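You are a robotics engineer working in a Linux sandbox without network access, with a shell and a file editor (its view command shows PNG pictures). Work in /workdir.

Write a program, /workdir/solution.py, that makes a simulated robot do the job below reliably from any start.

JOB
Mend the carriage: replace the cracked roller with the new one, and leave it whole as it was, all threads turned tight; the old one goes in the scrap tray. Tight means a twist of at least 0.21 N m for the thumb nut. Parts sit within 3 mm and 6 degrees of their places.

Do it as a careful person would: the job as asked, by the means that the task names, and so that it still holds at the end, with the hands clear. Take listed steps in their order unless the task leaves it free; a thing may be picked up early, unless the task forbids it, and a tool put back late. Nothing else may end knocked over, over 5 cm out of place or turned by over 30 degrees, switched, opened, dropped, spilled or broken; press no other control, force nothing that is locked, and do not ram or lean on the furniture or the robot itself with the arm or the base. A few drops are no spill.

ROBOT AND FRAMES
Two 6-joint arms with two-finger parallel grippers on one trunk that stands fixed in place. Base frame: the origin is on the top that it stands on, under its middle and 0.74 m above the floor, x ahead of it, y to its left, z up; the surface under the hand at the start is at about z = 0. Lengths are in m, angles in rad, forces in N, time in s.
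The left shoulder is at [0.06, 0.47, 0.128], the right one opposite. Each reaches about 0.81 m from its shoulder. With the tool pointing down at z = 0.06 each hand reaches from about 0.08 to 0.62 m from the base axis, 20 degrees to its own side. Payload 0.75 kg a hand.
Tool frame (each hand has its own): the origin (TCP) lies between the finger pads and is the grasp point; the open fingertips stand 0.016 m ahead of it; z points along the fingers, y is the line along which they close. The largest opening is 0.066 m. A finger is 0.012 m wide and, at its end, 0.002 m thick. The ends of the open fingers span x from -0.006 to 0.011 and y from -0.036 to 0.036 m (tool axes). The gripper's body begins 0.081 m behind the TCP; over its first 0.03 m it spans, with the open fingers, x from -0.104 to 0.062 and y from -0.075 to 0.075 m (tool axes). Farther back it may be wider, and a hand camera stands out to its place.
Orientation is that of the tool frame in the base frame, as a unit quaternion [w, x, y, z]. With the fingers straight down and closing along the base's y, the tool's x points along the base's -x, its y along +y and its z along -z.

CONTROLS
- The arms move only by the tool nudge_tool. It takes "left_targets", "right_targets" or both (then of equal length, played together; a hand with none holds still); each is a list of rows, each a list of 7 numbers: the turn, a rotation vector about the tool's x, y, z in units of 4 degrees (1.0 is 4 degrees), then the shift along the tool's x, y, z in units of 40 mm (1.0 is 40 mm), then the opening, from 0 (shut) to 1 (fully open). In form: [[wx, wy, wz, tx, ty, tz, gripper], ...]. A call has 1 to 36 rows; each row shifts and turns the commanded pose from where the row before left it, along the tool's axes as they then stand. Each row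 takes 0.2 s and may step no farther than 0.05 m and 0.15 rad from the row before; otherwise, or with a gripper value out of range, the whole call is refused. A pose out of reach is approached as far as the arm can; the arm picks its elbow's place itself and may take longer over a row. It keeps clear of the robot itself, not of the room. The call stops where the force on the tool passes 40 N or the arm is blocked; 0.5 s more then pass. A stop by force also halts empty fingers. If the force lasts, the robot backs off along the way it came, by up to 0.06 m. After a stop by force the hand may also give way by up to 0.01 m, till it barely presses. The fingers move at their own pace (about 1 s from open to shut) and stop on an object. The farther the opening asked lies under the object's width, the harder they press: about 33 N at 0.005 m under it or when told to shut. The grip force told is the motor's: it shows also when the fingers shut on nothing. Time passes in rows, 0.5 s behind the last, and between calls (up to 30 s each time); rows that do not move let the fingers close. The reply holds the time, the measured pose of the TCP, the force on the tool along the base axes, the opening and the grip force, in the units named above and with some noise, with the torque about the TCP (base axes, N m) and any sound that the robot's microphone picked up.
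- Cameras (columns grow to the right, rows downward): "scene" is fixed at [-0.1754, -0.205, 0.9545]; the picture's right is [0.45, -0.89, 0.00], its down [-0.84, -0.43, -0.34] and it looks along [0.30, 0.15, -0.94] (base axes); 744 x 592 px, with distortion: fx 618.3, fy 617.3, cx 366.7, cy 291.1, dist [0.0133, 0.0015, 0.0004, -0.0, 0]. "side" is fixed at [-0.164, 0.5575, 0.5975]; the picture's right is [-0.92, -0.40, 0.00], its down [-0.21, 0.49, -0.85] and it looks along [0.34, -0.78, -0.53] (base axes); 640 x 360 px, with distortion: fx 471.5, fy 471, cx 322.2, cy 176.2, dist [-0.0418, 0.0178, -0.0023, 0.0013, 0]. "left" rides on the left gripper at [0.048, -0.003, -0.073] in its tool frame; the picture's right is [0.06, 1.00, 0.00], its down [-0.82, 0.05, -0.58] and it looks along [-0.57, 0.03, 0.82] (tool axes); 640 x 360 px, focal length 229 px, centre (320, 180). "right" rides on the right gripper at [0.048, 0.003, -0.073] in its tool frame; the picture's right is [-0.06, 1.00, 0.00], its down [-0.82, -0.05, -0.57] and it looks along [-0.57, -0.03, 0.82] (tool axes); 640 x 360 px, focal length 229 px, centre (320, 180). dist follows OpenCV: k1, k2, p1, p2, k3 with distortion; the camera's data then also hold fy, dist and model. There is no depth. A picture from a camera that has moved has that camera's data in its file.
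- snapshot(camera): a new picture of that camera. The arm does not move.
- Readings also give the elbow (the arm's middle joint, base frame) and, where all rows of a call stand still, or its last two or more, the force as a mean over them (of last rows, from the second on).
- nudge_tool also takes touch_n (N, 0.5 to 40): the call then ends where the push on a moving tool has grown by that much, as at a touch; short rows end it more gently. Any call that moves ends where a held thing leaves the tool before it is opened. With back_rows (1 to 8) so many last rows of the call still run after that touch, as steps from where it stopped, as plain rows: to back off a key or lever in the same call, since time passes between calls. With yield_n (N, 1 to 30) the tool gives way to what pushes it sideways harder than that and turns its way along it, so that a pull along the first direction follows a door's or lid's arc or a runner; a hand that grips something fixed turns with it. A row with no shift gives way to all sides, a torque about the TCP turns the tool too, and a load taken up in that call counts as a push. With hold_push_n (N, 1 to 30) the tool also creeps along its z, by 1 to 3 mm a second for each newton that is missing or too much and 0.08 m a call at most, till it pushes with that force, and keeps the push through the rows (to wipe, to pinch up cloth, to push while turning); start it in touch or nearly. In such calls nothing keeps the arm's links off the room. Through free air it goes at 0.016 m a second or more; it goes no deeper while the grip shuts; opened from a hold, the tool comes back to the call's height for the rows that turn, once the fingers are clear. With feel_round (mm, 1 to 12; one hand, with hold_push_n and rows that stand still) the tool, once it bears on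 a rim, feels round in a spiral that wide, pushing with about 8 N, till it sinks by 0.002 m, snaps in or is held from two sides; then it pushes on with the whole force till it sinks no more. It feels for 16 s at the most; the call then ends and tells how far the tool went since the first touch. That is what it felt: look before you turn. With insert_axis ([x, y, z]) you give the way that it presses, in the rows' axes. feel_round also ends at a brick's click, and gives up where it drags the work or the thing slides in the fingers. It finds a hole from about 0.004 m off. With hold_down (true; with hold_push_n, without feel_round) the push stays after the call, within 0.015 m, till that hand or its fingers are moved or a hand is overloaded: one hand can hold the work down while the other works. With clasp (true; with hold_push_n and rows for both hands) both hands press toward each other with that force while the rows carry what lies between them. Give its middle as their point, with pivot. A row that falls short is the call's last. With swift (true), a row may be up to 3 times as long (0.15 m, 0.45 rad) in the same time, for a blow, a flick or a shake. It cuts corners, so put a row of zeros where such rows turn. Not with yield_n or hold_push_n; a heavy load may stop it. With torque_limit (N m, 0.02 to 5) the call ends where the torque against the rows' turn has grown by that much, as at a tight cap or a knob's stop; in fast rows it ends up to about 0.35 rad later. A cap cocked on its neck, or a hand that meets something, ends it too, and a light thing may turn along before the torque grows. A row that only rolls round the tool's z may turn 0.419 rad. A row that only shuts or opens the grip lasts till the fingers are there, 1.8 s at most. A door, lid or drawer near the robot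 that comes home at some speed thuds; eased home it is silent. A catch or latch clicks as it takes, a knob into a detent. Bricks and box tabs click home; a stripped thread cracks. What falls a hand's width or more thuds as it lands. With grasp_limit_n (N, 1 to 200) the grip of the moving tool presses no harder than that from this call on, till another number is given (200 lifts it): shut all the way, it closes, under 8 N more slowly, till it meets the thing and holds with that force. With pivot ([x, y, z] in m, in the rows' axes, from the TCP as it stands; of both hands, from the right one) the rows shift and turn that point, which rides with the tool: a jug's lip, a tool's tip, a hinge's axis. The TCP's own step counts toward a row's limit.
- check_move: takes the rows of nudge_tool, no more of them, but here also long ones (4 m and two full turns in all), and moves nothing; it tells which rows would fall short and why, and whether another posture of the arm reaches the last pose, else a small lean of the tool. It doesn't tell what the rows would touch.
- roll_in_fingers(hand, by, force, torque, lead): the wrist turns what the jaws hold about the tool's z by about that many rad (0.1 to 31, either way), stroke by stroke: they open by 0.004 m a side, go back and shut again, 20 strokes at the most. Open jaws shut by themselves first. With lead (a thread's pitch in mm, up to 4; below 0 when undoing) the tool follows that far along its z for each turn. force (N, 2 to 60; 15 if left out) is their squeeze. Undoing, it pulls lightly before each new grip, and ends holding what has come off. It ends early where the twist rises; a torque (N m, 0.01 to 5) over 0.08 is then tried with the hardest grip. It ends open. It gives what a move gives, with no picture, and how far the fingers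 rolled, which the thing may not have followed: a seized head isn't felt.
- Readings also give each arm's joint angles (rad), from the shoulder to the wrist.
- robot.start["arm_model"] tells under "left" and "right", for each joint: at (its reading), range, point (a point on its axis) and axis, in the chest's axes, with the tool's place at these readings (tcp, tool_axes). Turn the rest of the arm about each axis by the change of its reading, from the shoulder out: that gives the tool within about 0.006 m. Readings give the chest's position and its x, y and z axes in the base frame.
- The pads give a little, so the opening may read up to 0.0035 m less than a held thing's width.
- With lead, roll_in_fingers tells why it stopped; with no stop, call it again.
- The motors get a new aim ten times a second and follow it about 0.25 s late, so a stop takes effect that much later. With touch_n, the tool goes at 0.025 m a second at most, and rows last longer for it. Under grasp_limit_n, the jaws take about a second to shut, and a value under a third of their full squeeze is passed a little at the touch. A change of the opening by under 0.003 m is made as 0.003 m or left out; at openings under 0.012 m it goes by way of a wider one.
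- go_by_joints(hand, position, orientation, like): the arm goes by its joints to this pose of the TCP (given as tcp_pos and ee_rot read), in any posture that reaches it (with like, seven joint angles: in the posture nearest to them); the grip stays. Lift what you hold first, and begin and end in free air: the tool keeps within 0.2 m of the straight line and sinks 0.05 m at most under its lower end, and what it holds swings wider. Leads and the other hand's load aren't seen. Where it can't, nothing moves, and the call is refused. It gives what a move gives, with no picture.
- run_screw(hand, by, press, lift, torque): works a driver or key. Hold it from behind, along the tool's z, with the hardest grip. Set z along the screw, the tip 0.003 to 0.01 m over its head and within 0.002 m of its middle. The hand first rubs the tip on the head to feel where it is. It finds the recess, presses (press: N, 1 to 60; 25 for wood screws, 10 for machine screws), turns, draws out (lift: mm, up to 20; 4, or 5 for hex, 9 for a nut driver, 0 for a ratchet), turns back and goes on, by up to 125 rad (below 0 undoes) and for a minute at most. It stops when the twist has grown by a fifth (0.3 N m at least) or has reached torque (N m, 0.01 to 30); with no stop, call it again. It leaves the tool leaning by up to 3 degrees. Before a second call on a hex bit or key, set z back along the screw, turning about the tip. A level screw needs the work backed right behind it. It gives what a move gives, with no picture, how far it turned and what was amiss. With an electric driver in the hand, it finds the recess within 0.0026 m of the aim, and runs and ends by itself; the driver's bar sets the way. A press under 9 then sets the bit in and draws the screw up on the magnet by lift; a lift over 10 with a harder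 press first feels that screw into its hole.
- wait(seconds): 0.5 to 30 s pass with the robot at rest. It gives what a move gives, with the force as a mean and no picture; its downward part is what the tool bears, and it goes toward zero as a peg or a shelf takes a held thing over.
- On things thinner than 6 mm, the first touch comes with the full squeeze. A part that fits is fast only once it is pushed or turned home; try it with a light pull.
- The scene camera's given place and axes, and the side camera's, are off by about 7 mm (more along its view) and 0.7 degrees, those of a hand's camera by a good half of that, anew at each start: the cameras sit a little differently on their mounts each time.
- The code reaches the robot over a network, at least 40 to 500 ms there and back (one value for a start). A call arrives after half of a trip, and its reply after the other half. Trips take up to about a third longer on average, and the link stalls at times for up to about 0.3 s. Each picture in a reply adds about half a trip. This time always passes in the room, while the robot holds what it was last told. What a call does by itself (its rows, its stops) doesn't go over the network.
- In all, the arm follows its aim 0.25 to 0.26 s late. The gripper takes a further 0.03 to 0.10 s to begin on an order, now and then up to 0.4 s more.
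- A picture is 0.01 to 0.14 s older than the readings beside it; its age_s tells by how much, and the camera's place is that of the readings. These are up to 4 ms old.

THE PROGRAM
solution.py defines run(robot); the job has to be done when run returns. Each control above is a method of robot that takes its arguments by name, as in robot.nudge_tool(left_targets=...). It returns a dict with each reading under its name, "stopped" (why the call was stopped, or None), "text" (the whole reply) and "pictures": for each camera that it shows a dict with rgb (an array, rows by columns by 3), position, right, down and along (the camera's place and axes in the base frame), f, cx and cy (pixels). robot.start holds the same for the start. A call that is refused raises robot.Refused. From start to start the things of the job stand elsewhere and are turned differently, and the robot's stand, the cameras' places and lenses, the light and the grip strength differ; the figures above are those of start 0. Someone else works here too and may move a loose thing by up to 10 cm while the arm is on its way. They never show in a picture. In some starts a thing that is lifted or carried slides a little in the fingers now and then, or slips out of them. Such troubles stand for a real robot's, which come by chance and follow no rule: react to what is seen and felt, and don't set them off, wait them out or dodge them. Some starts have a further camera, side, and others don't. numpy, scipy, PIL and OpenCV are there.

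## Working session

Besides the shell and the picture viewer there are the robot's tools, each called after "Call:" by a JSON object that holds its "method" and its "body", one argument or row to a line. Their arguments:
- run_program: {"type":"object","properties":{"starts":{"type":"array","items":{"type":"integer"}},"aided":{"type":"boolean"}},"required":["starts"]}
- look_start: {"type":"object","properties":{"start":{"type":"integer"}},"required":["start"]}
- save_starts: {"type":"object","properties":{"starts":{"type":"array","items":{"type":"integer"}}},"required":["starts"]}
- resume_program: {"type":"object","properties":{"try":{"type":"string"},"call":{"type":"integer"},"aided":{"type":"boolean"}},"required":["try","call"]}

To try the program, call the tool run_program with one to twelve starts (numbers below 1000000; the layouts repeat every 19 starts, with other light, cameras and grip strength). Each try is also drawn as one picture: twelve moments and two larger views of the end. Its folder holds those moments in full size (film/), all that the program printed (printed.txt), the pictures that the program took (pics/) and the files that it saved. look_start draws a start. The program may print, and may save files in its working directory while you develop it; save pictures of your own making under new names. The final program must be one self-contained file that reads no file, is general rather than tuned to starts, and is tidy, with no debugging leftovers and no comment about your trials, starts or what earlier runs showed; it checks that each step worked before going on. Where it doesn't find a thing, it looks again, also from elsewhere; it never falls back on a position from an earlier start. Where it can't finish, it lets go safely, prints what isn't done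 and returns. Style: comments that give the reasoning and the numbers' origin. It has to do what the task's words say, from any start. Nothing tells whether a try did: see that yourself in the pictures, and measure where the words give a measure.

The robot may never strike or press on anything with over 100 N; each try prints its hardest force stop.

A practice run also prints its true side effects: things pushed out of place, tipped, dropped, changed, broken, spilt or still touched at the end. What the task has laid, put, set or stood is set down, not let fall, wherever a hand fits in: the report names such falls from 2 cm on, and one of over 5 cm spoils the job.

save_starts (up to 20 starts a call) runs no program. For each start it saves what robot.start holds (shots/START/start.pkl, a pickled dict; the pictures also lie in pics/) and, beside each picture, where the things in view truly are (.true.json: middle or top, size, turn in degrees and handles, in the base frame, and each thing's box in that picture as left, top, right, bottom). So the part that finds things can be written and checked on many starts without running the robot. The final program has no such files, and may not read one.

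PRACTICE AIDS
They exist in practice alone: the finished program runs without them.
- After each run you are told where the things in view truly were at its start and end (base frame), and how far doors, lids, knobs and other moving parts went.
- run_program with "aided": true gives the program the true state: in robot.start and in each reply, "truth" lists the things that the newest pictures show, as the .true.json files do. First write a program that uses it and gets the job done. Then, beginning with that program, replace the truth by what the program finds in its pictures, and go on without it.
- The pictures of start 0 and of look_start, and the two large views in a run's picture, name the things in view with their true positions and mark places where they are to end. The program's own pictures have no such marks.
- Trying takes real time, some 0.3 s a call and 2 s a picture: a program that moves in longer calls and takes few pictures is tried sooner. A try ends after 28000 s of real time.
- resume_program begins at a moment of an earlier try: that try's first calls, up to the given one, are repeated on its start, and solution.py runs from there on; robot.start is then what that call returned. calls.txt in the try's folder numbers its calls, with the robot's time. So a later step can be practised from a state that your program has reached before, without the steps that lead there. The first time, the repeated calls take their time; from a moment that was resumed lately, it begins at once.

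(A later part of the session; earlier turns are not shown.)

View /workdir/view/m0.png

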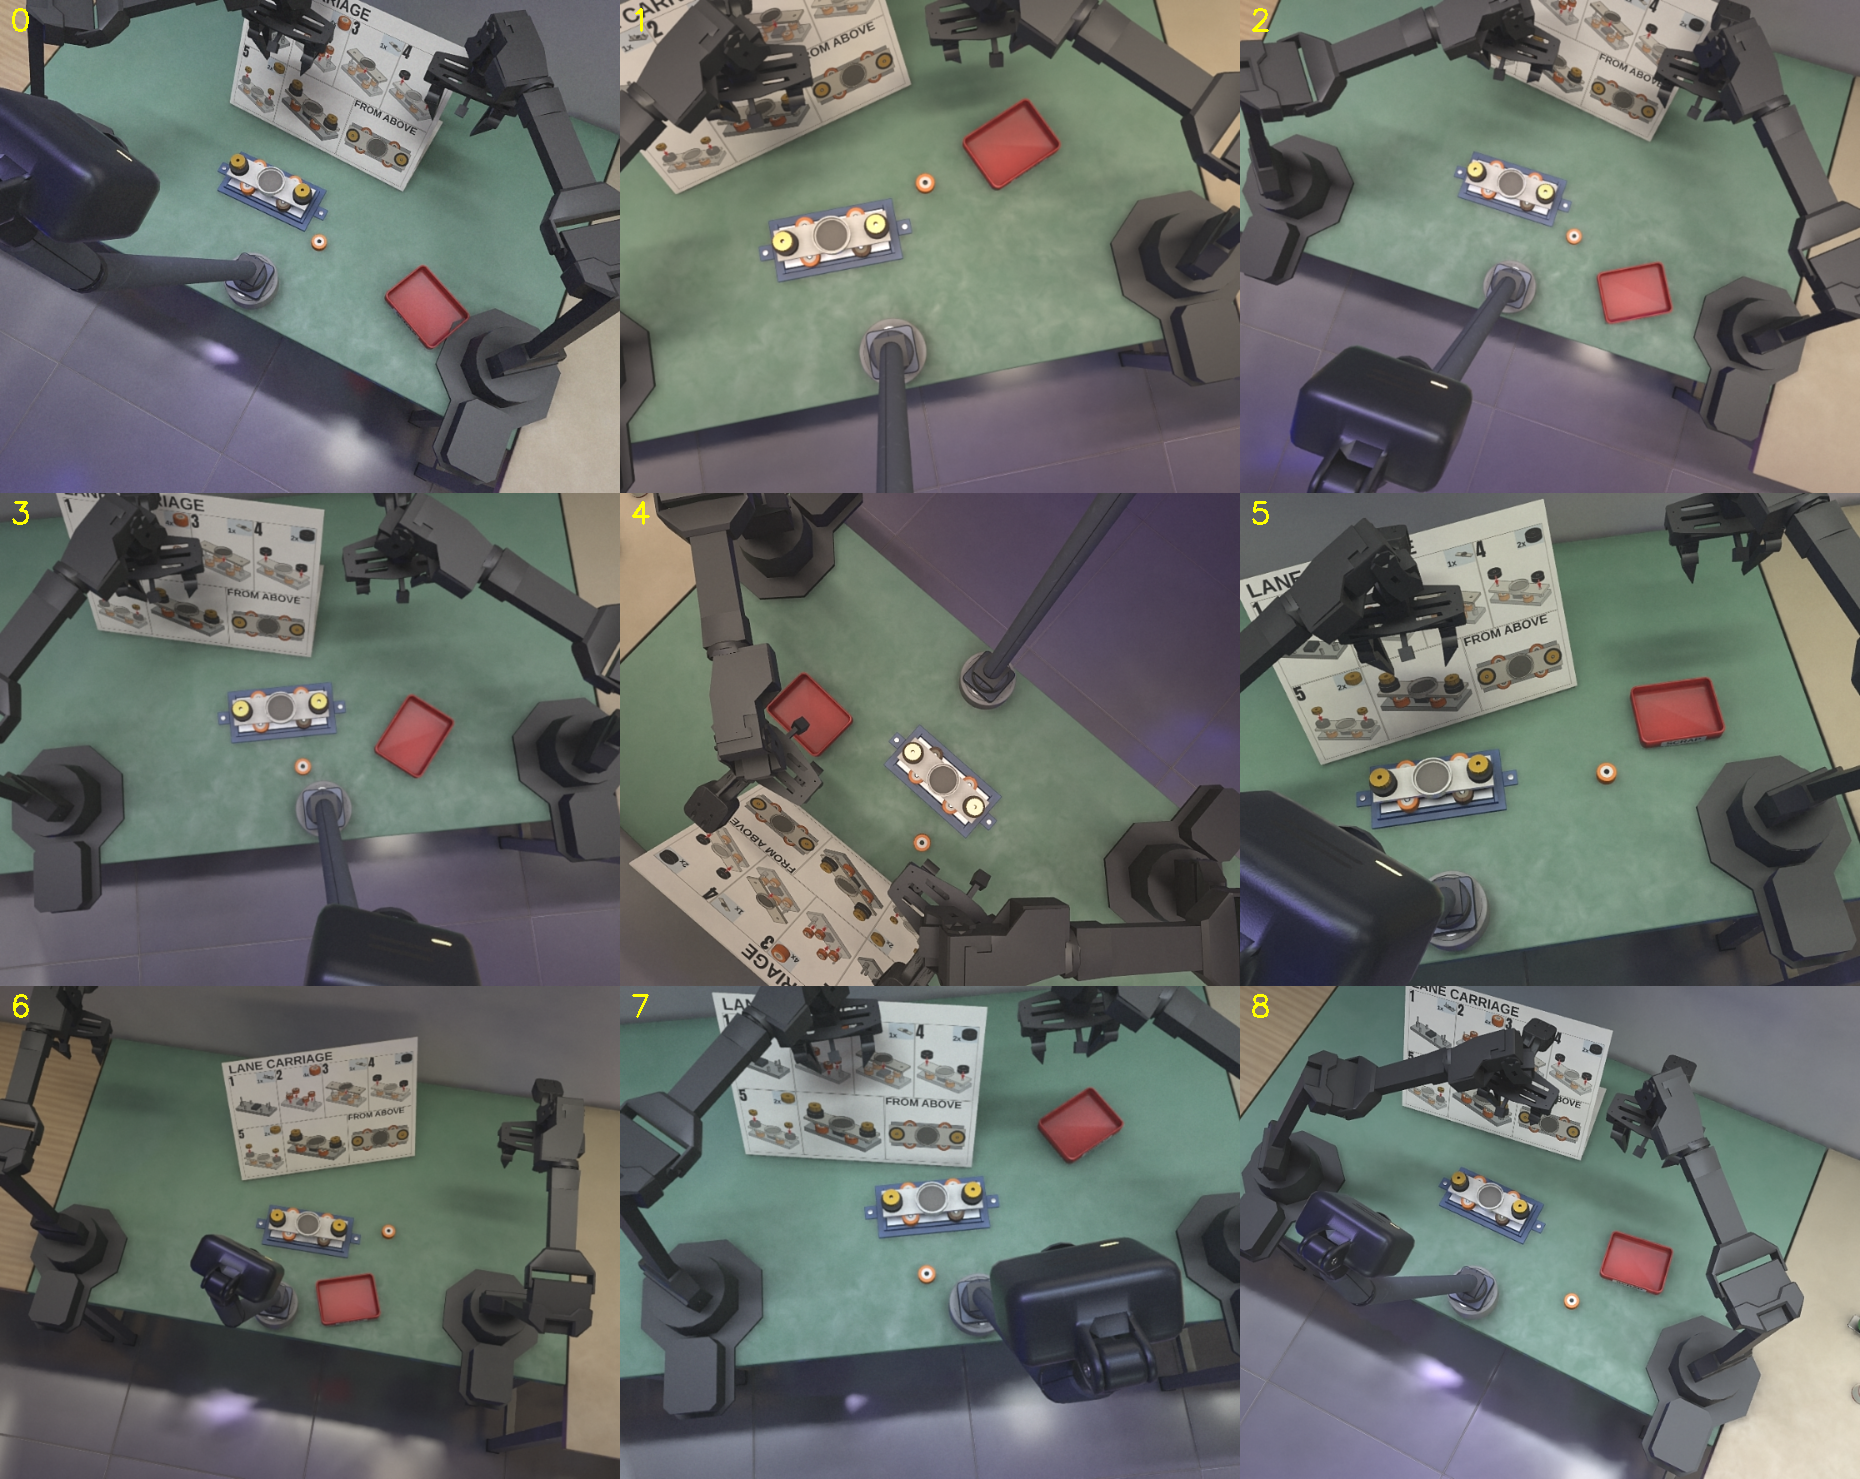

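View /workdir/view/m1.png

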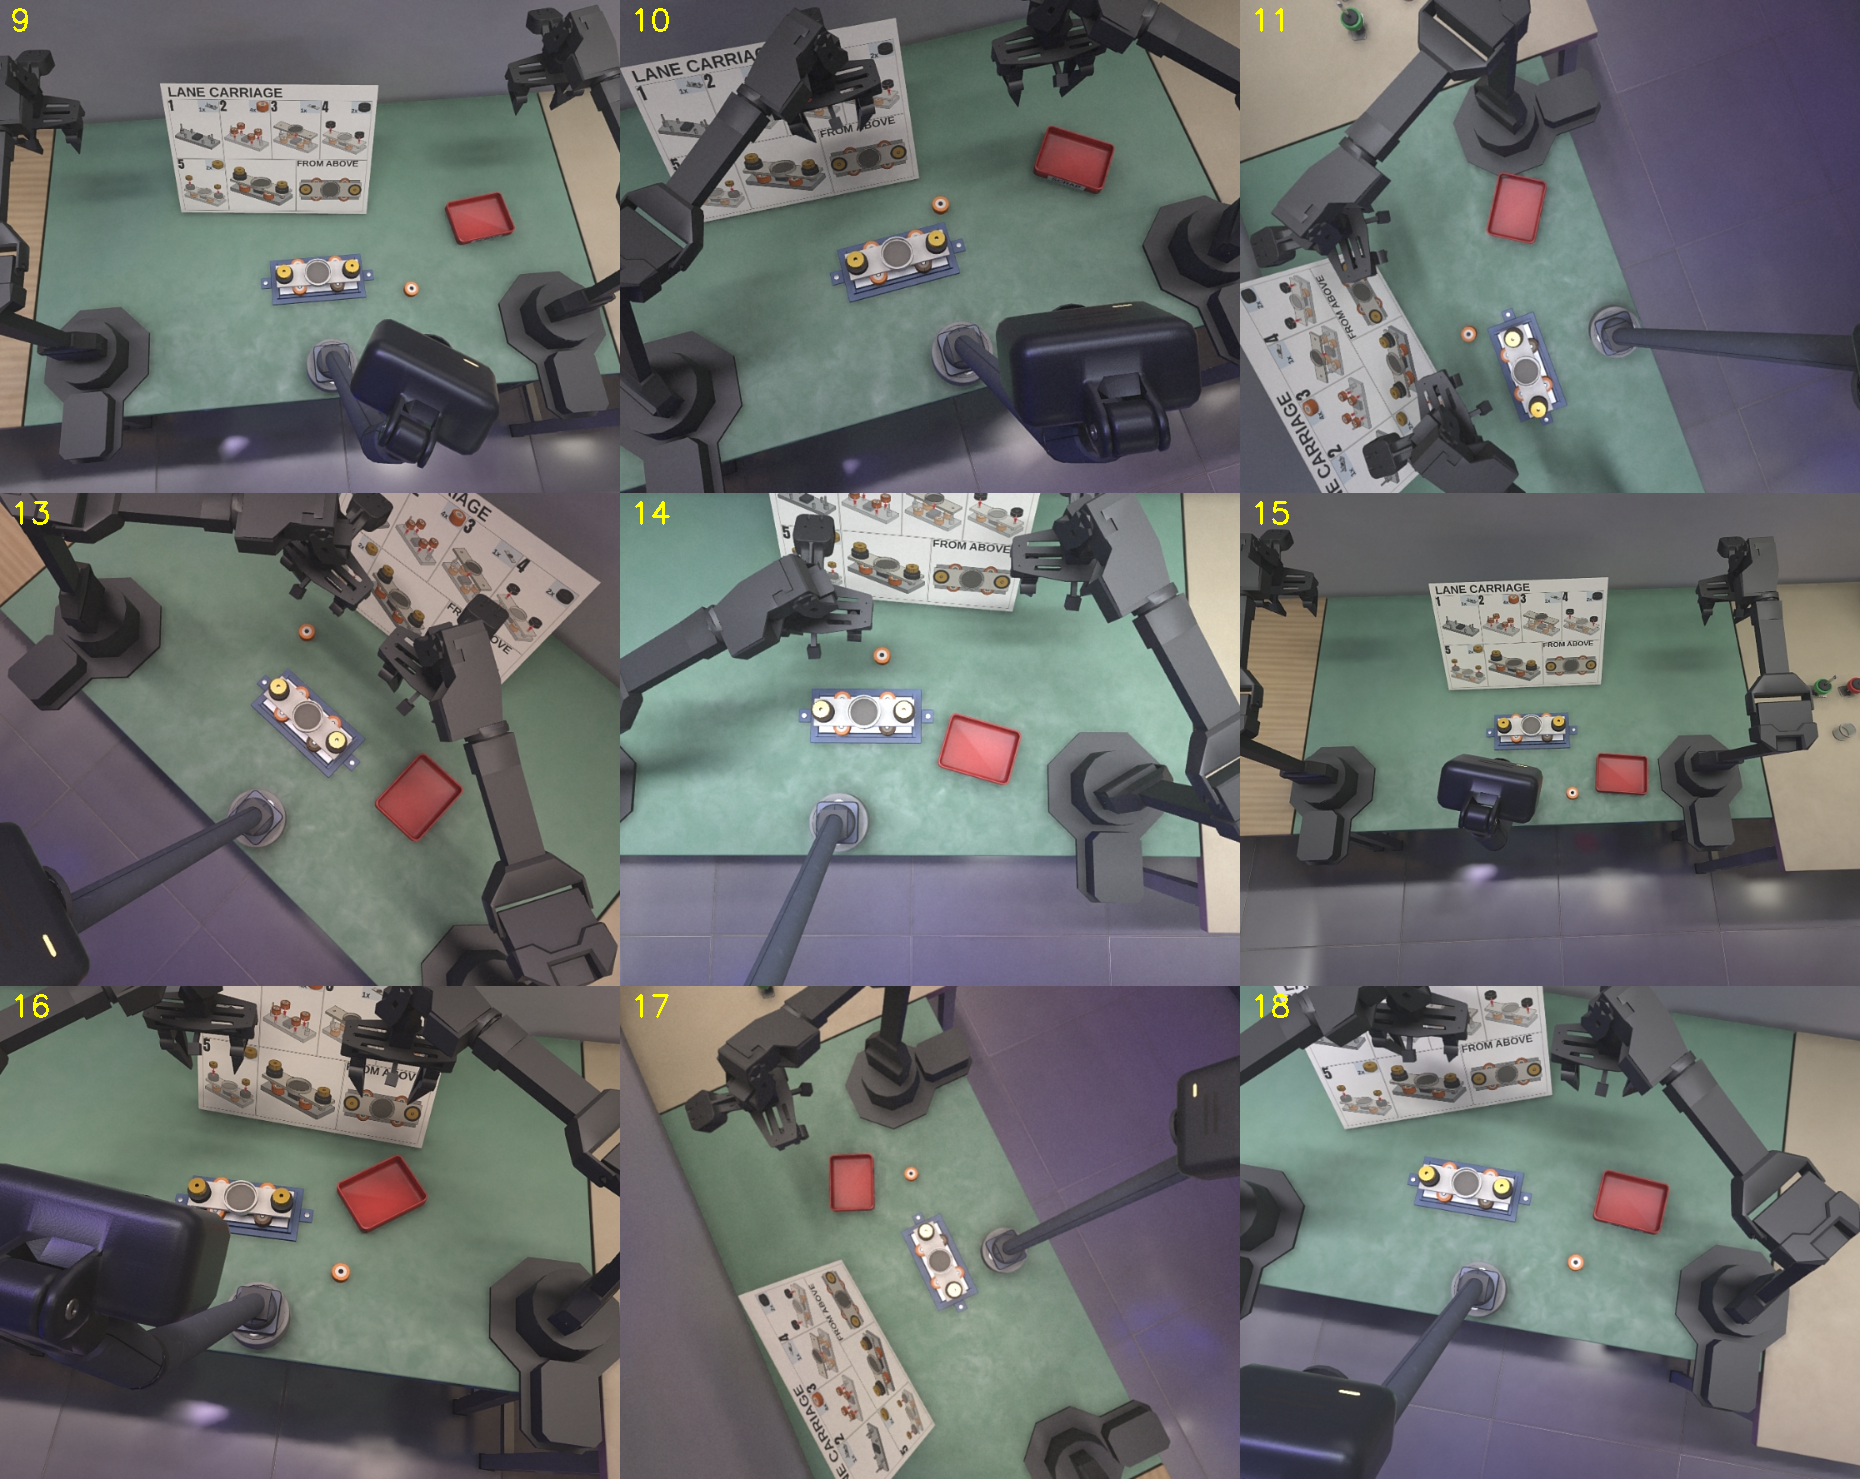

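```bash
cd /workdir; python3 -c "
import cv2, numpy as np, os, json
ims=[]
for s,c in [(5,'scene'),(1,'scene'),(0,'side'),(1,'side'),(2,'side'),(3,'side')]:
    im=cv2.imread(f'shots/{s}/pics/000_{c}.png')
    t=json.load(open(f'shots/{s}/pics/000_{c}.true.json'))['things']
    b=[x for x in t if x['name']=='cup deck']
    if not b: continue
    b=b[0]['box']; cx=(b[0]+b[2])//2; cy=(b[1]+b[3])//2
    cr=cv2.getRectSubPix(im,(200,150),(cx,cy))
    ims.append(cv2.resize(cr,None,fx=3.2,fy=3.2,interpolation=cv2.INTER_CUBIC))
while len(ims)<6: ims.append(ims[0]*0)
cv2.imwrite('view/a.png',np.vstack([np.hstack(ims[:3]),np.hstack(ims[3:])]))
im=cv2.imread('shots/9/pics/000_scene.png')[90:270,180:470]
cv2.imwrite('view/b.png',cv2.resize(im,None,fx=4,fy=4,interpolation=cv2.INTER_CUBIC))
"
```

```text
(no output)
```

View /workdir/view/a.png

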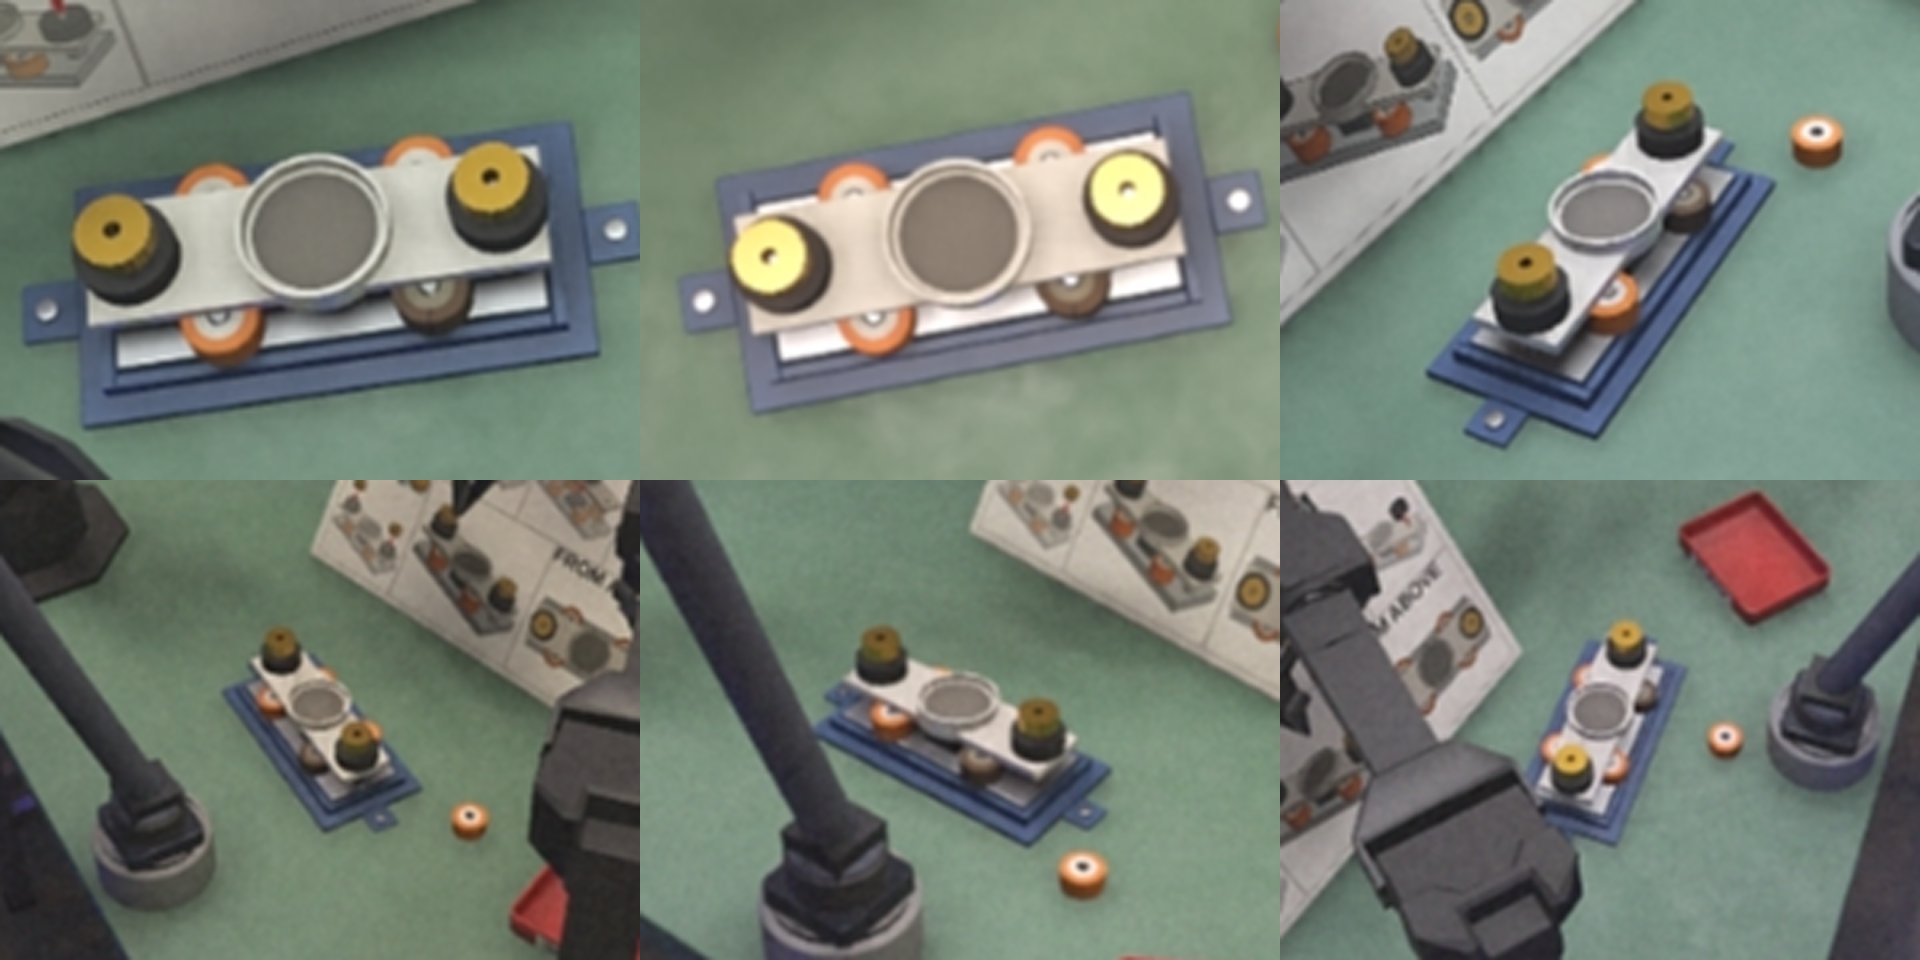

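View /workdir/view/b.png

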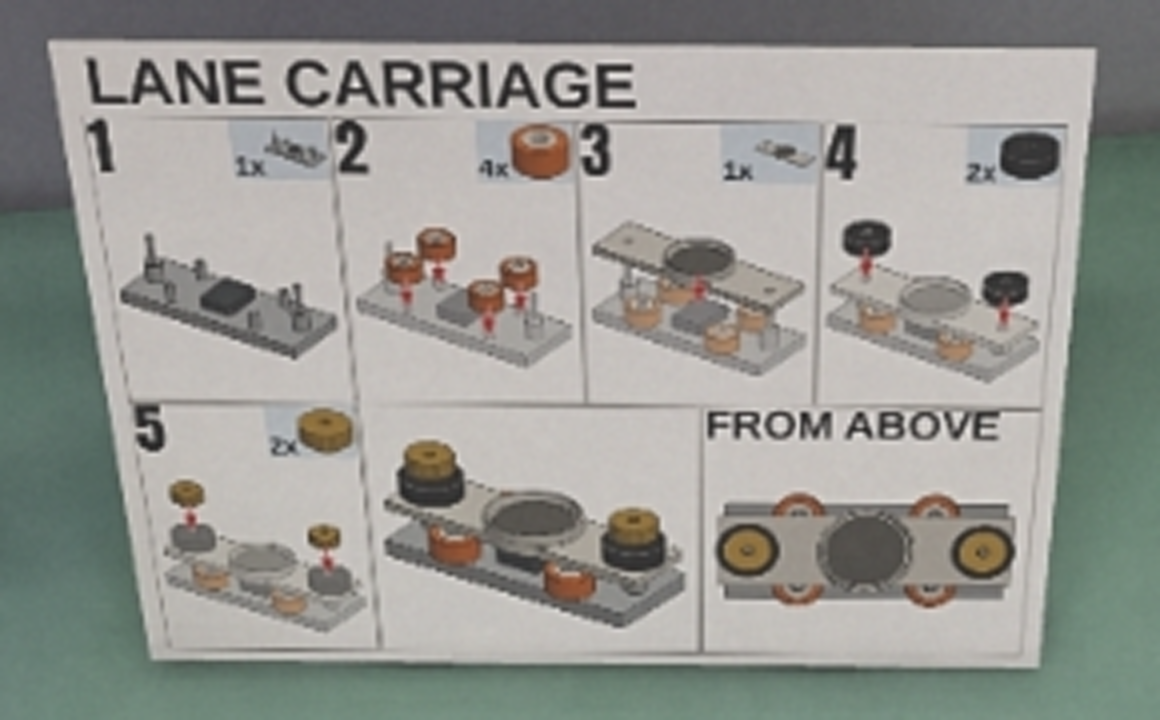

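```bash
cd /workdir; cat > solution.py <<'EOF'
import numpy as np, pickle, time, os
from scipy.spatial.transform import Rotation as Rot

def R_of(q): return Rot.from_quat([q[1],q[2],q[3],q[0]]).as_matrix()
def down(yaw): return Rot.from_euler('z',yaw).as_matrix() @ np.diag([-1.,1,-1])
LOG=[]
def run(robot):
    print(os.getcwd(), os.listdir('.'), [m for m in dir(robot) if not m.startswith('_')])
    st={'r':robot.start}
    def rec(name,r):
        LOG.append((name,r)); st['r']=r
        print(name, 't',r.get('t'), r.get('stopped'), list(r.get('pictures',{})), r.get('left_tcp_pos'), r.get('right_tcp_pos'), r.get('left_contact_force'), r.get('right_contact_force'), round(time.time()%1000,1))
        return r
    def move(h,p,R,g=1.0,**kw):
        r=st['r']; p0=np.array(r[h+'_tcp_pos']); R0=R_of(r[h+'_ee_rot'])
        rv=Rot.from_matrix(R0.T@R).as_rotvec()
        n=int(max(1,np.ceil(np.linalg.norm(p-p0)/0.03),np.ceil(np.linalg.norm(rv)/0.14)))
        rows=[];Rc=R0
        for i in range(n):
            rows.append(list(rv/n/np.radians(4))+list(Rc.T@(p-p0)/n/0.04)+[g]); Rc=Rc@Rot.from_rotvec(rv/n).as_matrix()
        print('want',h,p)
        r=rec('move',robot.nudge_tool(**{h+'_targets':[[float(x) for x in w] for w in rows]},**kw))
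        print('   err',np.round((np.array(r[h+'_tcp_pos'])-p)*1000,1), np.round(np.degrees(Rot.from_matrix(R_of(r[h+'_ee_rot'])@R.T).as_rotvec()),2))
        return r
    A=np.array
    r=move('left',A([0.25,0.35,0.22]),down(0)); print(r['text']); print(r.keys())
    r=rec('snap',robot.snapshot(camera='scene')); print(r['text'], r.keys())
    st['r']=LOG[0][1]
    r=move('right',A([0.19,-0.01,0.2]),down(0))
    r=move('right',A([0.19,-0.01,0.13]),down(0))
    for k in range(3):
        r=rec('still',robot.nudge_tool(right_targets=[[0,0,0,0,0,0,1]]))
    r=rec('wait',robot.wait(seconds=1))
    r=move('right',A([0.19,-0.01,0.13]),down(0))
    r=move('right',A([0.19,-0.01,0.11]),down(0))
    r=move('right',A([0.19,-0.01,0.11]),down(0),g=0.0)
    r=move('right',A([0.19,-0.01,0.11]),down(0),g=0.42)
    r=move('right',A([0.19,-0.01,0.11]),down(np.pi/2),g=1.0)
    r=move('right',A([0.19,0.03,0.11]),down(np.pi/2),g=1.0)
    r=move('right',A([0.19,-0.06,0.11]),down(np.pi/2),g=1.0)
    print(robot.check_move(right_targets=[[0,0,0,-8,0,0,1]]))
    pickle.dump(LOG,open('log.pkl','wb'))
EOF
```

```text
(no output)
```

Call:
{"method": "run_program", "body": {
  "starts": [0],
  "aided": true
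}}

```text
start 0: the program ran to its end; ended at 24 s after 16 calls; force stops 0; side effects: none; picture: runs/002_start0/film.png
truly, at the start (base frame, m): roller middle [0.166, 0.1, 0.026], turned -90.0 degrees; roller middle [0.214, 0.1, 0.026], turned -90.0 degrees; roller middle [0.13, -0.077, 0.008], turned -24.0 degrees; roller middle [0.214, 0.02, 0.026], turned -90.0 degrees; cup deck middle [0.19, 0.06, 0.044], turned -90.0 degrees; rubber buffer middle [0.19, 0.13, 0.05], turned -90.0 degrees; rubber buffer middle [0.19, -0.01, 0.05], turned -90.0 degrees; thumb nut middle [0.19, 0.13, 0.065], turned -90.0 degrees; thumb nut middle [0.19, -0.01, 0.065], turned -90.0 degrees; cracked roller middle [0.166, 0.02, 0.026], turned -90.0 degrees; w scrap top [0.105, -0.311, 0.004], turned -115.0 degrees; leaflet middle [0.416, 0.025, 0.133], turned -94.0 degrees; carriage chassis middle [0.19, 0.06, 0.035], turned -90.0 degrees; scrap tray middle [0.105, -0.311, 0.013], turned -115.0 degrees
truly, at the end (base frame, m): roller middle [0.166, 0.1, 0.026], turned -90.0 degrees; roller middle [0.214, 0.1, 0.026], turned -90.0 degrees; roller middle [0.13, -0.077, 0.008], turned -24.0 degrees; roller middle [0.214, 0.02, 0.026], turned -90.0 degrees; cup deck middle [0.19, 0.06, 0.044], turned -90.0 degrees; rubber buffer middle [0.19, 0.13, 0.05], turned -90.0 degrees; rubber buffer middle [0.19, -0.01, 0.05], turned -90.0 degrees; thumb nut middle [0.19, 0.13, 0.065], turned -90.0 degrees; thumb nut middle [0.19, -0.01, 0.065], turned -90.0 degrees; cracked roller middle [0.166, 0.02, 0.026], turned -90.0 degrees; w scrap top [0.105, -0.311, 0.004], turned -115.0 degrees; carriage chassis middle [0.19, 0.06, 0.035], turned -90.0 degrees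; leaflet middle [0.416, 0.025, 0.133], turned -94.0 degrees; scrap tray middle [0.105, -0.311, 0.013], turned -115.0 degrees
4.2, -0.5] 502.8
   err [ 2.4 -2.   3.8] [ 0.08 -0.08  0.16]
want right [ 0.19 -0.06  0.11]
move t 23.9 None [] [0.2479, 0.3476, 0.2179] [0.188, -0.054, 0.1023] [1.4, -0.2, 0.4] [0.1, 4.3, 0.3] 504.3
   err [-2.   6.  -7.7] [-0.32  0.16  0.32]
{'stopped': None, 'text': 'right hand would fall short: row 1 (row 1: the arm is stretched; short by 0.17 m and 0.0 rad; no clear posture reaches the last pose from here)', 'right hand would fall short': 'row 1 (row 1: the arm is stretched; short by 0.17 m and 0.0 rad; no clear posture reaches the last pose from here)', 'truth': [{'name': 'roller', 'centre': [0.166, 0.1, 0.026], 'size': [0.03, 0.03, 0.017], 'yaw': -90.0, 'tilt': 0, 'foot_top_z': [0.018, 0.035]}, {'name': 'roller', 'centre': [0.214, 0.1, 0.026], 'size': [0.03, 0.03, 0.017], 'yaw': -90.0, 'tilt': 0, 'foot_top_z': [0.018, 0.035]}, {'name': 'roller', 'centre': [0.13, -0.077, 0.008], 'size': [0.03, 0.03, 0.017], 'yaw': -24.0, 'tilt': 0, 'foot_top_z': [0.0, 0.017]}, {'name': 'roller', 'centre': [0.214, 0.02, 0.026], 'size': [0.03, 0.03, 0.017], 'yaw': -90.0, 'tilt': 0, 'foot_top_z': [0.018, 0.035]}, {'name': 'cup deck', 'centre': [0.19, 0.06, 0.044], 'size': [0.174, 0.058, 0.016], 'yaw': -90.0, 'tilt': 0, 'foot_top_z': [0.036, 0.052]}, {'name': 'rubber buffer', 'centre': [0.19, 0.13, 0.05], 'size': [0.038, 0.038, 0.014], 'yaw': -90.0, 'tilt': 0, 'foot_top_z': [0.043, 0.057]}, {'name': 'rubber buffer', 'centre': [0.19, -0.01, 0.05], 'size': [0.038, 0.038, 0.014], 'yaw': -90.0, 'tilt': 0, 'foot_top_z': [0.043, 0.057]}, {'name': 'thumb nut', 'centre': [0.19, 0.13, 0.065], 'size': [0.028, 0.028, 0.016], 'yaw': -90.0, 'tilt': 0, 'foot_top_z': [0.057, 0.073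]}, {'name': 'thumb nut', 'centre': [0.19, -0.01, 0.065], 'size': [0.028, 0.028, 0.016], 'yaw': -90.0, 'tilt': 0, 'foot_top_z': [0.057, 0.073]}, {'name': 'cracked roller', 'centre': [0.166, 0.02, 0.026], 'size': [0.03, 0.03, 0.017], 'yaw': -90.0, 'tilt': 0, 'foot_top_z': [0.018, 0.035]}, {'name': 'w scrap', 'top': [0.105, -0.311, 0.004], 'size': [0.124, 0.094], 'yaw': -115.0}, {'name': 'carriage chassis', 'centre': [0.19, 0.06, 0.035], 'size': [0.166, 0.066, 0.058], 'yaw': -90.0, 'tilt': 0, 'foot_top_z': [0.006, 0.064]}, {'name': 'leaflet', 'centre': [0.416, 0.025, 0.133], 'size': [0.42, 0.193, 0.265], 'yaw': -94.0, 'tilt': 0, 'foot_top_z': [0.0, 0.265]}, {'name': 'scrap tray', 'centre': [0.105, -0.311, 0.013], 'size': [0.13, 0.1, 0.026], 'yaw': -115.0, 'tilt': 0, 'foot_top_z': [0.0, 0.026]}], 'pictures': {}}
```

```bash
cd /workdir; ls -R runs | head -50; cat runs/002_start0/calls.txt | cut -c1-200; cut -c1-400 runs/002_start0/printed.txt | head -120
```

```text
runs:
002_start0

runs/002_start0:
calls.txt
film
film.png
log.pkl
pics
printed.txt
solution.py

runs/002_start0/film:
00_0s.png
01_0s.png
02_3s.png
03_3s.png
04_9s.png
05_9s.png
06_14s.png
07_14s.png
08_21s.png
09_21s.png
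10_24s.png
11_24s.png

runs/002_start0/pics:
000_left.json
000_left.png
000_right.json
000_right.png
000_scene.json
000_scene.png
000_side.json
000_side.png
002_scene.json
002_scene.png
1 2.7 s nudge_tool
2 3.1 s snapshot
3 6.0 s nudge_tool
4 7.5 s nudge_tool
5 8.6 s nudge_tool
6 9.7 s nudge_tool
7 10.8 s nudge_tool
8 12.7 s wait
9 13.8 s nudge_tool
10 14.9 s nudge_tool
11 16.5 s nudge_tool
12 17.6 s nudge_tool
13 20.9 s nudge_tool
14 22.3 s nudge_tool
15 23.9 s nudge_tool
16 24.3 s check_move
/workdir/runs/002_start0 ['.link', 'solution.py', 'printed.txt', 'pics'] ['Refused', 'start']
want left [0.25 0.35 0.22]
move t 2.7 None [] [0.2493, 0.3459, 0.2192] [0.3615, -0.2095, 0.2173] [1.4, -1.1, 0.6] [0.2, -0.6, -0.2] 479.7
   err [-0.7 -4.1 -0.8] [-0.57 -0.46  0.23]
t: 2.7
left_tcp_pos: [0.2493, 0.3459, 0.2192]
left_ee_rot: [0.004, -0.002, 1.0, -0.005]
left_contact_force: [1.4, -1.1, 0.6]
left_torque: [-0.03, -0.04, 0.03]
left_opening: 0.066
left_grasp_force: 0.0
left_joint angles: [0.574, -0.447, 0.0, 2.035, 0.005, 1.541, 0.578]
left_elbow: [-0.0041, 0.5109, 0.4238]
right_tcp_pos: [0.3615, -0.2095, 0.2173]
right_ee_rot: [-0.009, -0.002, 1.0, -0.007]
right_contact_force: [0.2, -0.6, -0.2]
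right_torque: [0.03, -0.03, 0.0]
right_opening: 0.066
right_grasp_force: 0.0
right_joint angles: [0.712, 0.147, 0.0, 1.421, 0.002, 1.597, 0.709]
right_elbow: [0.138, -0.403, 0.4161]
left joints allow a turn about the tool's z of: [3.491, -2.443]
chest position: [0.0001, 0.0001, 0.128]
chest axes: [[1.0, 0.0, 0.0], [0.0, 1.0, 0.0], [0.0, 0.0, 1.0]]
dict_keys(['stopped', 'text', 't', 'left_tcp_pos', 'left_ee_rot', 'left_contact_force', 'left_torque', 'left_opening', 'left_grasp_force', 'left_joint angles', 'left_elbow', 'right_tcp_pos', 'right_ee_rot', 'right_contact_force', 'right_torque', 'right_opening', 'right_grasp_force', 'right_joint angles', 'right_elbow', "left joints allow a turn about the tool's z of", 'chest position', 'chest axes
snap t None None ['scene'] None None None None 481.7
taken dict_keys(['stopped', 'text', 'taken', 'truth', 'pictures'])
want right [ 0.19 -0.01  0.2 ]
move t 6.0 None [] [0.2486, 0.3467, 0.2187] [0.1938, -0.0147, 0.1986] [0.5, -2.1, 1.4] [-0.9, -4.5, -1.2] 484.2
   err [ 3.8 -4.7 -1.4] [-0.46 -0.34  0.34]
want right [ 0.19 -0.01  0.13]
move t 7.5 None [] [0.2485, 0.3468, 0.2185] [0.192, -0.007, 0.1348] [1.0, -0.8, 0.9] [1.1, 0.0, 0.7] 485.7
   err [2.  3.  4.8] [ 0.69 -0.69 -0.46]
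still t 8.6 None [] [0.2484, 0.3469, 0.2185] [0.1919, -0.007, 0.134] [0.7, -1.9, -0.2] [1.1, 0.7, 0.7] 486.9
still t 9.7 None [] [0.2484, 0.347, 0.2184] [0.1918, -0.0071, 0.1337] [0.5, -1.0, 0.5] [1.0, 0.1, 0.9] 488.7
still t 10.8 None [] [0.2483, 0.347, 0.2183] [0.1916, -0.0071, 0.1335] [1.0, -1.8, 0.8] [-0.4, -0.5, 1.1] 490.0
wait t 12.7 None [] [0.2482, 0.3472, 0.2183] [0.1914, -0.0071, 0.1329] [1.4, -0.8, 1.0] [0.0, 0.4, 0.4] 492.1
want right [ 0.19 -0.01  0.13]
move t 13.8 None [] [0.2481, 0.3472, 0.2182] [0.19, -0.0087, 0.1305] [1.1, -0.7, 1.2] [-0.5, -0.2, 0.7] 493.1
   err [0.  1.3 0.5] [ 0.23 -0.23 -0.46]
want right [ 0.19 -0.01  0.11]
move t 14.9 None [] [0.2482, 0.3472, 0.2181] [0.1884, -0.0102, 0.1109] [0.2, -1.3, 0.7] [-0.1, 0.8, 1.2] 495.0
   err [-1.6 -0.2  0.9] [0.   0.23 0.11]
want right [ 0.19 -0.01  0.11]
move t 16.5 None [] [0.2481, 0.3473, 0.218] [0.188, -0.0111, 0.1062] [0.3, -0.9, 0.0] [-0.6, -2.8, 0.1] 496.5
   err [-2.  -1.1 -3.8] [-0.69  0.34  0.23]
want right [ 0.19 -0.01  0.11]
move t 17.6 None [] [0.2481, 0.3473, 0.218] [0.1894, -0.0104, 0.1062] [0.8, -0.2, -0.2] [-0.9, -0.7, 0.1] 497.6
   err [-0.6 -0.4 -3.8] [-0.46  0.    0.34]
want right [ 0.19 -0.01  0.11]
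move t 20.9 None [] [0.248, 0.3475, 0.2179] [0.1896, -0.0081, 0.1087] [0.6, -1.6, 0.8] [0.8, -0.3, 0.2] 500.6
   err [-0.4  1.9 -1.3] [ 0.08 -0.08 -0.65]
want right [0.19 0.03 0.11]
move t 22.3 None [] [0.248, 0.3475, 0.2179] [0.1924, 0.028, 0.1138] [0.8, -0.2, -0.5] [-0.8, -4.2, -0.5] 502.8
   err [ 2.4 -2.   3.8] [ 0.08 -0.08  0.16]
want right [ 0.19 -0.06  0.11]
move t 23.9 None [] [0.2479, 0.3476, 0.2179] [0.188, -0.054, 0.1023] [1.4, -0.2, 0.4] [0.1, 4.3, 0.3] 504.3
   err [-2.   6.  -7.7] [-0.32  0.16  0.32]
{'stopped': None, 'text': 'right hand would fall short: row 1 (row 1: the arm is stretched; short by 0.17 m and 0.0 rad; no clear posture reaches the last pose from here)', 'right hand would fall short': 'row 1 (row 1: the arm is stretched; short by 0.17 m and 0.0 rad; no clear posture reaches the last pose from here)', 'truth': [{'name': 'roller', 'centre': [0.166, 0.1, 0.026], 'size': [0.03, 0.0
```

```bash
cd /workdir; cat > solution.py <<'EOF'
import numpy as np, pickle, time, os
from scipy.spatial.transform import Rotation as Rot

def R_of(q): return Rot.from_quat([q[1],q[2],q[3],q[0]]).as_matrix()
def down(yaw): return Rot.from_euler('z',yaw).as_matrix() @ np.diag([-1.,1,-1])
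LOG=[]
def run(robot):
    st={'r':robot.start}
    A=np.array
    cmd={h:[A(robot.start[h+'_tcp_pos']),R_of(robot.start[h+'_ee_rot'])] for h in ('left','right')}
    def move(h,p,R,g=1.0,still=0,**kw):
        p0,R0=cmd[h]
        rv=Rot.from_matrix(R0.T@R).as_rotvec()
        n=int(max(1,np.ceil(np.linalg.norm(p-p0)/0.03),np.ceil(np.linalg.norm(rv)/0.14)))
        rows=[];Rc=R0
        for i in range(n):
            rows.append(list(rv/n/np.radians(4))+list(Rc.T@(p-p0)/n/0.04)+[g]); Rc=Rc@Rot.from_rotvec(rv/n).as_matrix()
        rows+=[[0,0,0,0,0,0,g]]*still
        r=robot.nudge_tool(**{h+'_targets':[[float(x) for x in w] for w in rows]},**kw)
        cmd[h]=[p,R]; st['r']=r
        LOG.append(('move',r))
        print(h,r['t'],p,'err',np.round((np.array(r[h+'_tcp_pos'])-p)*1000,1), np.round(np.degrees(Rot.from_matrix(R_of(r[h+'_ee_rot'])@R.T).as_rotvec()),2), r[h+'_contact_force'], r[h+'_opening'], r['stopped'])
        return r
    def snap(c):
        s=robot.snapshot(camera=c); LOG.append(('snap',s,st['r'])); print('snap',len(LOG))
    r=move('left',A([0.25,0.35,0.22]),down(0))
    r=move('right',A([0.17,0.03,0.19]),down(0)); snap('right')
    r=move('right',A([0.19,-0.01,0.13]),down(0)); snap('right')
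    for k in range(8): move('right',A([0.19,-0.01-0.001*(k+1),0.13]),down(0))
    snap('right')
    for k in range(8): move('right',A([0.19,-0.018+0.001*(k+1),0.13]),down(0))
    snap('right')
    for k in range(8): move('right',A([0.19+0.001*(k+1),-0.01,0.13]),down(0))
    snap('right')
    for k in range(8): move('right',A([0.198-0.001*(k+1),-0.01,0.13]),down(0))
    snap('right')
    r=move('right',A([0.19,-0.01,0.105]),down(0)); snap('right')
    r=move('right',A([0.19,-0.01,0.105]),down(0),g=0.0); snap('right')
    r=move('right',A([0.19,-0.01,0.105]),down(0),g=0.42); snap('right')
    r=move('right',A([0.19,-0.01,0.105]),down(np.pi/2),g=1.0); snap('right')
    r=move('right',A([0.19,0.03,0.105]),down(np.pi/2),g=1.0); snap('right')
    r=move('right',A([0.19,-0.06,0.105]),down(np.pi/2),g=1.0); snap('right')
    r=move('right',A([0.19,-0.06,0.04]),down(np.pi/2),g=1.0); snap('right')
    r=move('right',A([0.19,-0.06,0.12]),down(np.pi/2),g=1.0);
    r=move('right',A([0.25,-0.3,0.2]),down(0),g=1.0); snap('right')
    r=move('left',A([0.19,0.13,0.15]),down(0)); snap('left')
    r=move('left',A([0.19,0.13,0.105]),down(0)); snap('left')
    r=move('left',A([0.19,0.06,0.105]),down(0)); snap('left')
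    r=move('left',A([0.19,0.13,0.105]),down(-np.pi/2)); snap('left')
    r=move('left',A([0.19,0.06,0.105]),down(-np.pi/2)); snap('left'); snap('scene'); snap('side')
    pickle.dump(LOG,open('log.pkl','wb'))
EOF
```

```text
(no output)
```

Call:
{"method": "run_program", "body": {
  "starts": [0]
}}

```text
start 0: the program ran to its end; ended at 82 s after 70 calls; force stops 0; side effects: none; picture: runs/003_start0/film.png
truly, at the start (base frame, m): roller middle [0.166, 0.1, 0.026], turned -90.0 degrees; roller middle [0.214, 0.1, 0.026], turned -90.0 degrees; roller middle [0.13, -0.077, 0.008], turned -24.0 degrees; roller middle [0.214, 0.02, 0.026], turned -90.0 degrees; cup deck middle [0.19, 0.06, 0.044], turned -90.0 degrees; rubber buffer middle [0.19, 0.13, 0.05], turned -90.0 degrees; rubber buffer middle [0.19, -0.01, 0.05], turned -90.0 degrees; thumb nut middle [0.19, 0.13, 0.065], turned -90.0 degrees; thumb nut middle [0.19, -0.01, 0.065], turned -90.0 degrees; cracked roller middle [0.166, 0.02, 0.026], turned -90.0 degrees; w scrap top [0.105, -0.311, 0.004], turned -115.0 degrees; leaflet middle [0.416, 0.025, 0.133], turned -94.0 degrees; carriage chassis middle [0.19, 0.06, 0.035], turned -90.0 degrees; scrap tray middle [0.105, -0.311, 0.013], turned -115.0 degrees
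truly, at the end (base frame, m): roller middle [0.166, 0.1, 0.026], turned -90.0 degrees; roller middle [0.214, 0.1, 0.026], turned -90.0 degrees; roller middle [0.13, -0.077, 0.008], turned -24.0 degrees; roller middle [0.214, 0.02, 0.026], turned -90.0 degrees; cup deck middle [0.19, 0.06, 0.044], turned -90.0 degrees; rubber buffer middle [0.19, 0.13, 0.05], turned -90.0 degrees; rubber buffer middle [0.19, -0.01, 0.05], turned -90.0 degrees; thumb nut middle [0.19, 0.13, 0.065], turned -90.0 degrees; thumb nut middle [0.19, -0.01, 0.065], turned -90.0 degrees; cracked roller middle [0.166, 0.02, 0.026], turned -90.0 degrees; w scrap top [0.105, -0.311, 0.004], turned -115.0 degrees; carriage chassis middle [0.19, 0.06, 0.035], turned -90.0 degrees; leaflet middle [0.416, 0.025, 0.133], turned -94.0 degrees; scrap tray middle [0.105, -0.311, 0.013], turned -115.0 degrees
-0.46  0.11] [-1.6, -3.1, 0.1] 0.066 None
right 35.7 [ 0.198 -0.01   0.13 ] err [-1.6 -2.1  0. ] [-0.46 -0.46  0.11] [-1.0, -3.4, -0.3] 0.066 None
snap 32
right 37.4 [ 0.197 -0.01   0.13 ] err [-0.4 -1.9  0.1] [-0.46 -0.46  0.11] [-0.8, -3.3, -0.2] 0.066 None
right 38.4 [ 0.196 -0.01   0.13 ] err [ 0.6 -1.3  0.1] [-0.46 -0.34  0.11] [-0.2, 0.3, 0.2] 0.066 None
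right 39.5 [ 0.195 -0.01   0.13 ] err [ 1.6 -1.4  0. ] [-0.46 -0.34  0.11] [-1.3, -1.4, -1.4] 0.066 None
right 40.6 [ 0.194 -0.01   0.13 ] err [ 2.6 -1.3  0. ] [-0.46 -0.34  0.11] [-0.7, -2.0, 0.0] 0.066 None
right 41.6 [ 0.193 -0.01   0.13 ] err [ 3.6 -1.   0. ] [-0.34 -0.46  0.11] [0.3, 1.0, 1.2] 0.066 None
right 42.8 [ 0.192 -0.01   0.13 ] err [ 4.6 -0.9 -0.1] [-0.34 -0.46  0.  ] [0.8, 0.7, 0.7] 0.066 None
right 43.9 [ 0.191 -0.01   0.13 ] err [ 3.5 -0.7 -0.4] [-0.34 -0.46  0.  ] [1.0, -0.6, 0.1] 0.066 None
right 45.0 [ 0.19 -0.01  0.13] err [ 3.9 -0.3 -0.4] [-0.34 -0.46  0.  ] [0.7, -0.3, 1.2] 0.066 None
snap 41
right 46.6 [ 0.19  -0.01   0.105] err [4.5 2.4 3.5] [ 0.11 -0.57  0.  ] [0.3, 0.7, 0.8] 0.066 None
snap 43
right 49.0 [ 0.19  -0.01   0.105] err [4.5 2.2 1.8] [ 0.11 -0.57  0.  ] [0.8, -0.1, -0.3] 0.0 None
snap 45
right 51.5 [ 0.19  -0.01   0.105] err [4.3 2.  1.3] [ 0.   -0.57  0.  ] [0.4, -0.3, 1.0] 0.028 None
snap 47
right 55.4 [ 0.19  -0.01   0.105] err [ 3.8  0.2 -2.8] [-0.32 -0.49 -0.65] [1.1, 1.9, 1.2] 0.066 None
snap 49
right 57.3 [0.19  0.03  0.105] err [ 2.2 -4.7 -2.5] [-0.49 -0.49 -0.16] [-1.3, -5.0, -0.3] 0.066 None
snap 51
right 59.5 [ 0.19  -0.06   0.105] err [-0.3  3.3 -5.4] [-0.73 -0.41 -0.16] [0.8, 3.3, -0.7] 0.066 None
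snap 53
right 61.5 [ 0.19 -0.06  0.04] err [0.6 3.7 5.3] [ 0.32 -0.65  0.  ] [-0.1, -0.5, 1.5] 0.066 None
snap 55
right 63.5 [ 0.19 -0.06  0.12] err [ -0.8   0.1 -10.3] [-1.38 -0.24 -0.16] [-0.1, -0.5, -1.3] 0.066 None
right 66.8 [ 0.25 -0.3   0.2 ] err [0.6 3.3 1.9] [ 0.   -0.34  0.69] [0.9, 1.0, 1.2] 0.066 None
snap 58
left 70.0 [0.19 0.13 0.15] err [ 0.7  3.4 -1.5] [ 0.23 -0.46 -0.23] [-0.6, 3.1, -1.1] 0.066 None
snap 60
left 72.0 [0.19  0.13  0.105] err [ 2.8 -2.2  4.6] [-0.46 -0.8   0.  ] [0.2, -0.6, 0.2] 0.066 None
snap 62
left 73.9 [0.19  0.06  0.105] err [1.3 5.  0.6] [ 0.23 -0.57 -0.11] [-0.5, 3.9, -1.6] 0.066 None
snap 64
left 77.8 [0.19  0.13  0.105] err [-1.9 -2.8 -3.1] [ 0.57 -0.41  0.16] [-0.1, -2.3, 0.0] 0.066 None
snap 66
left 79.9 [0.19  0.06  0.105] err [3.3 2.6 0.2] [ 0.24 -0.57 -0.  ] [-1.4, 4.2, 0.1] 0.066 None
snap 68
snap 69
snap 70
```

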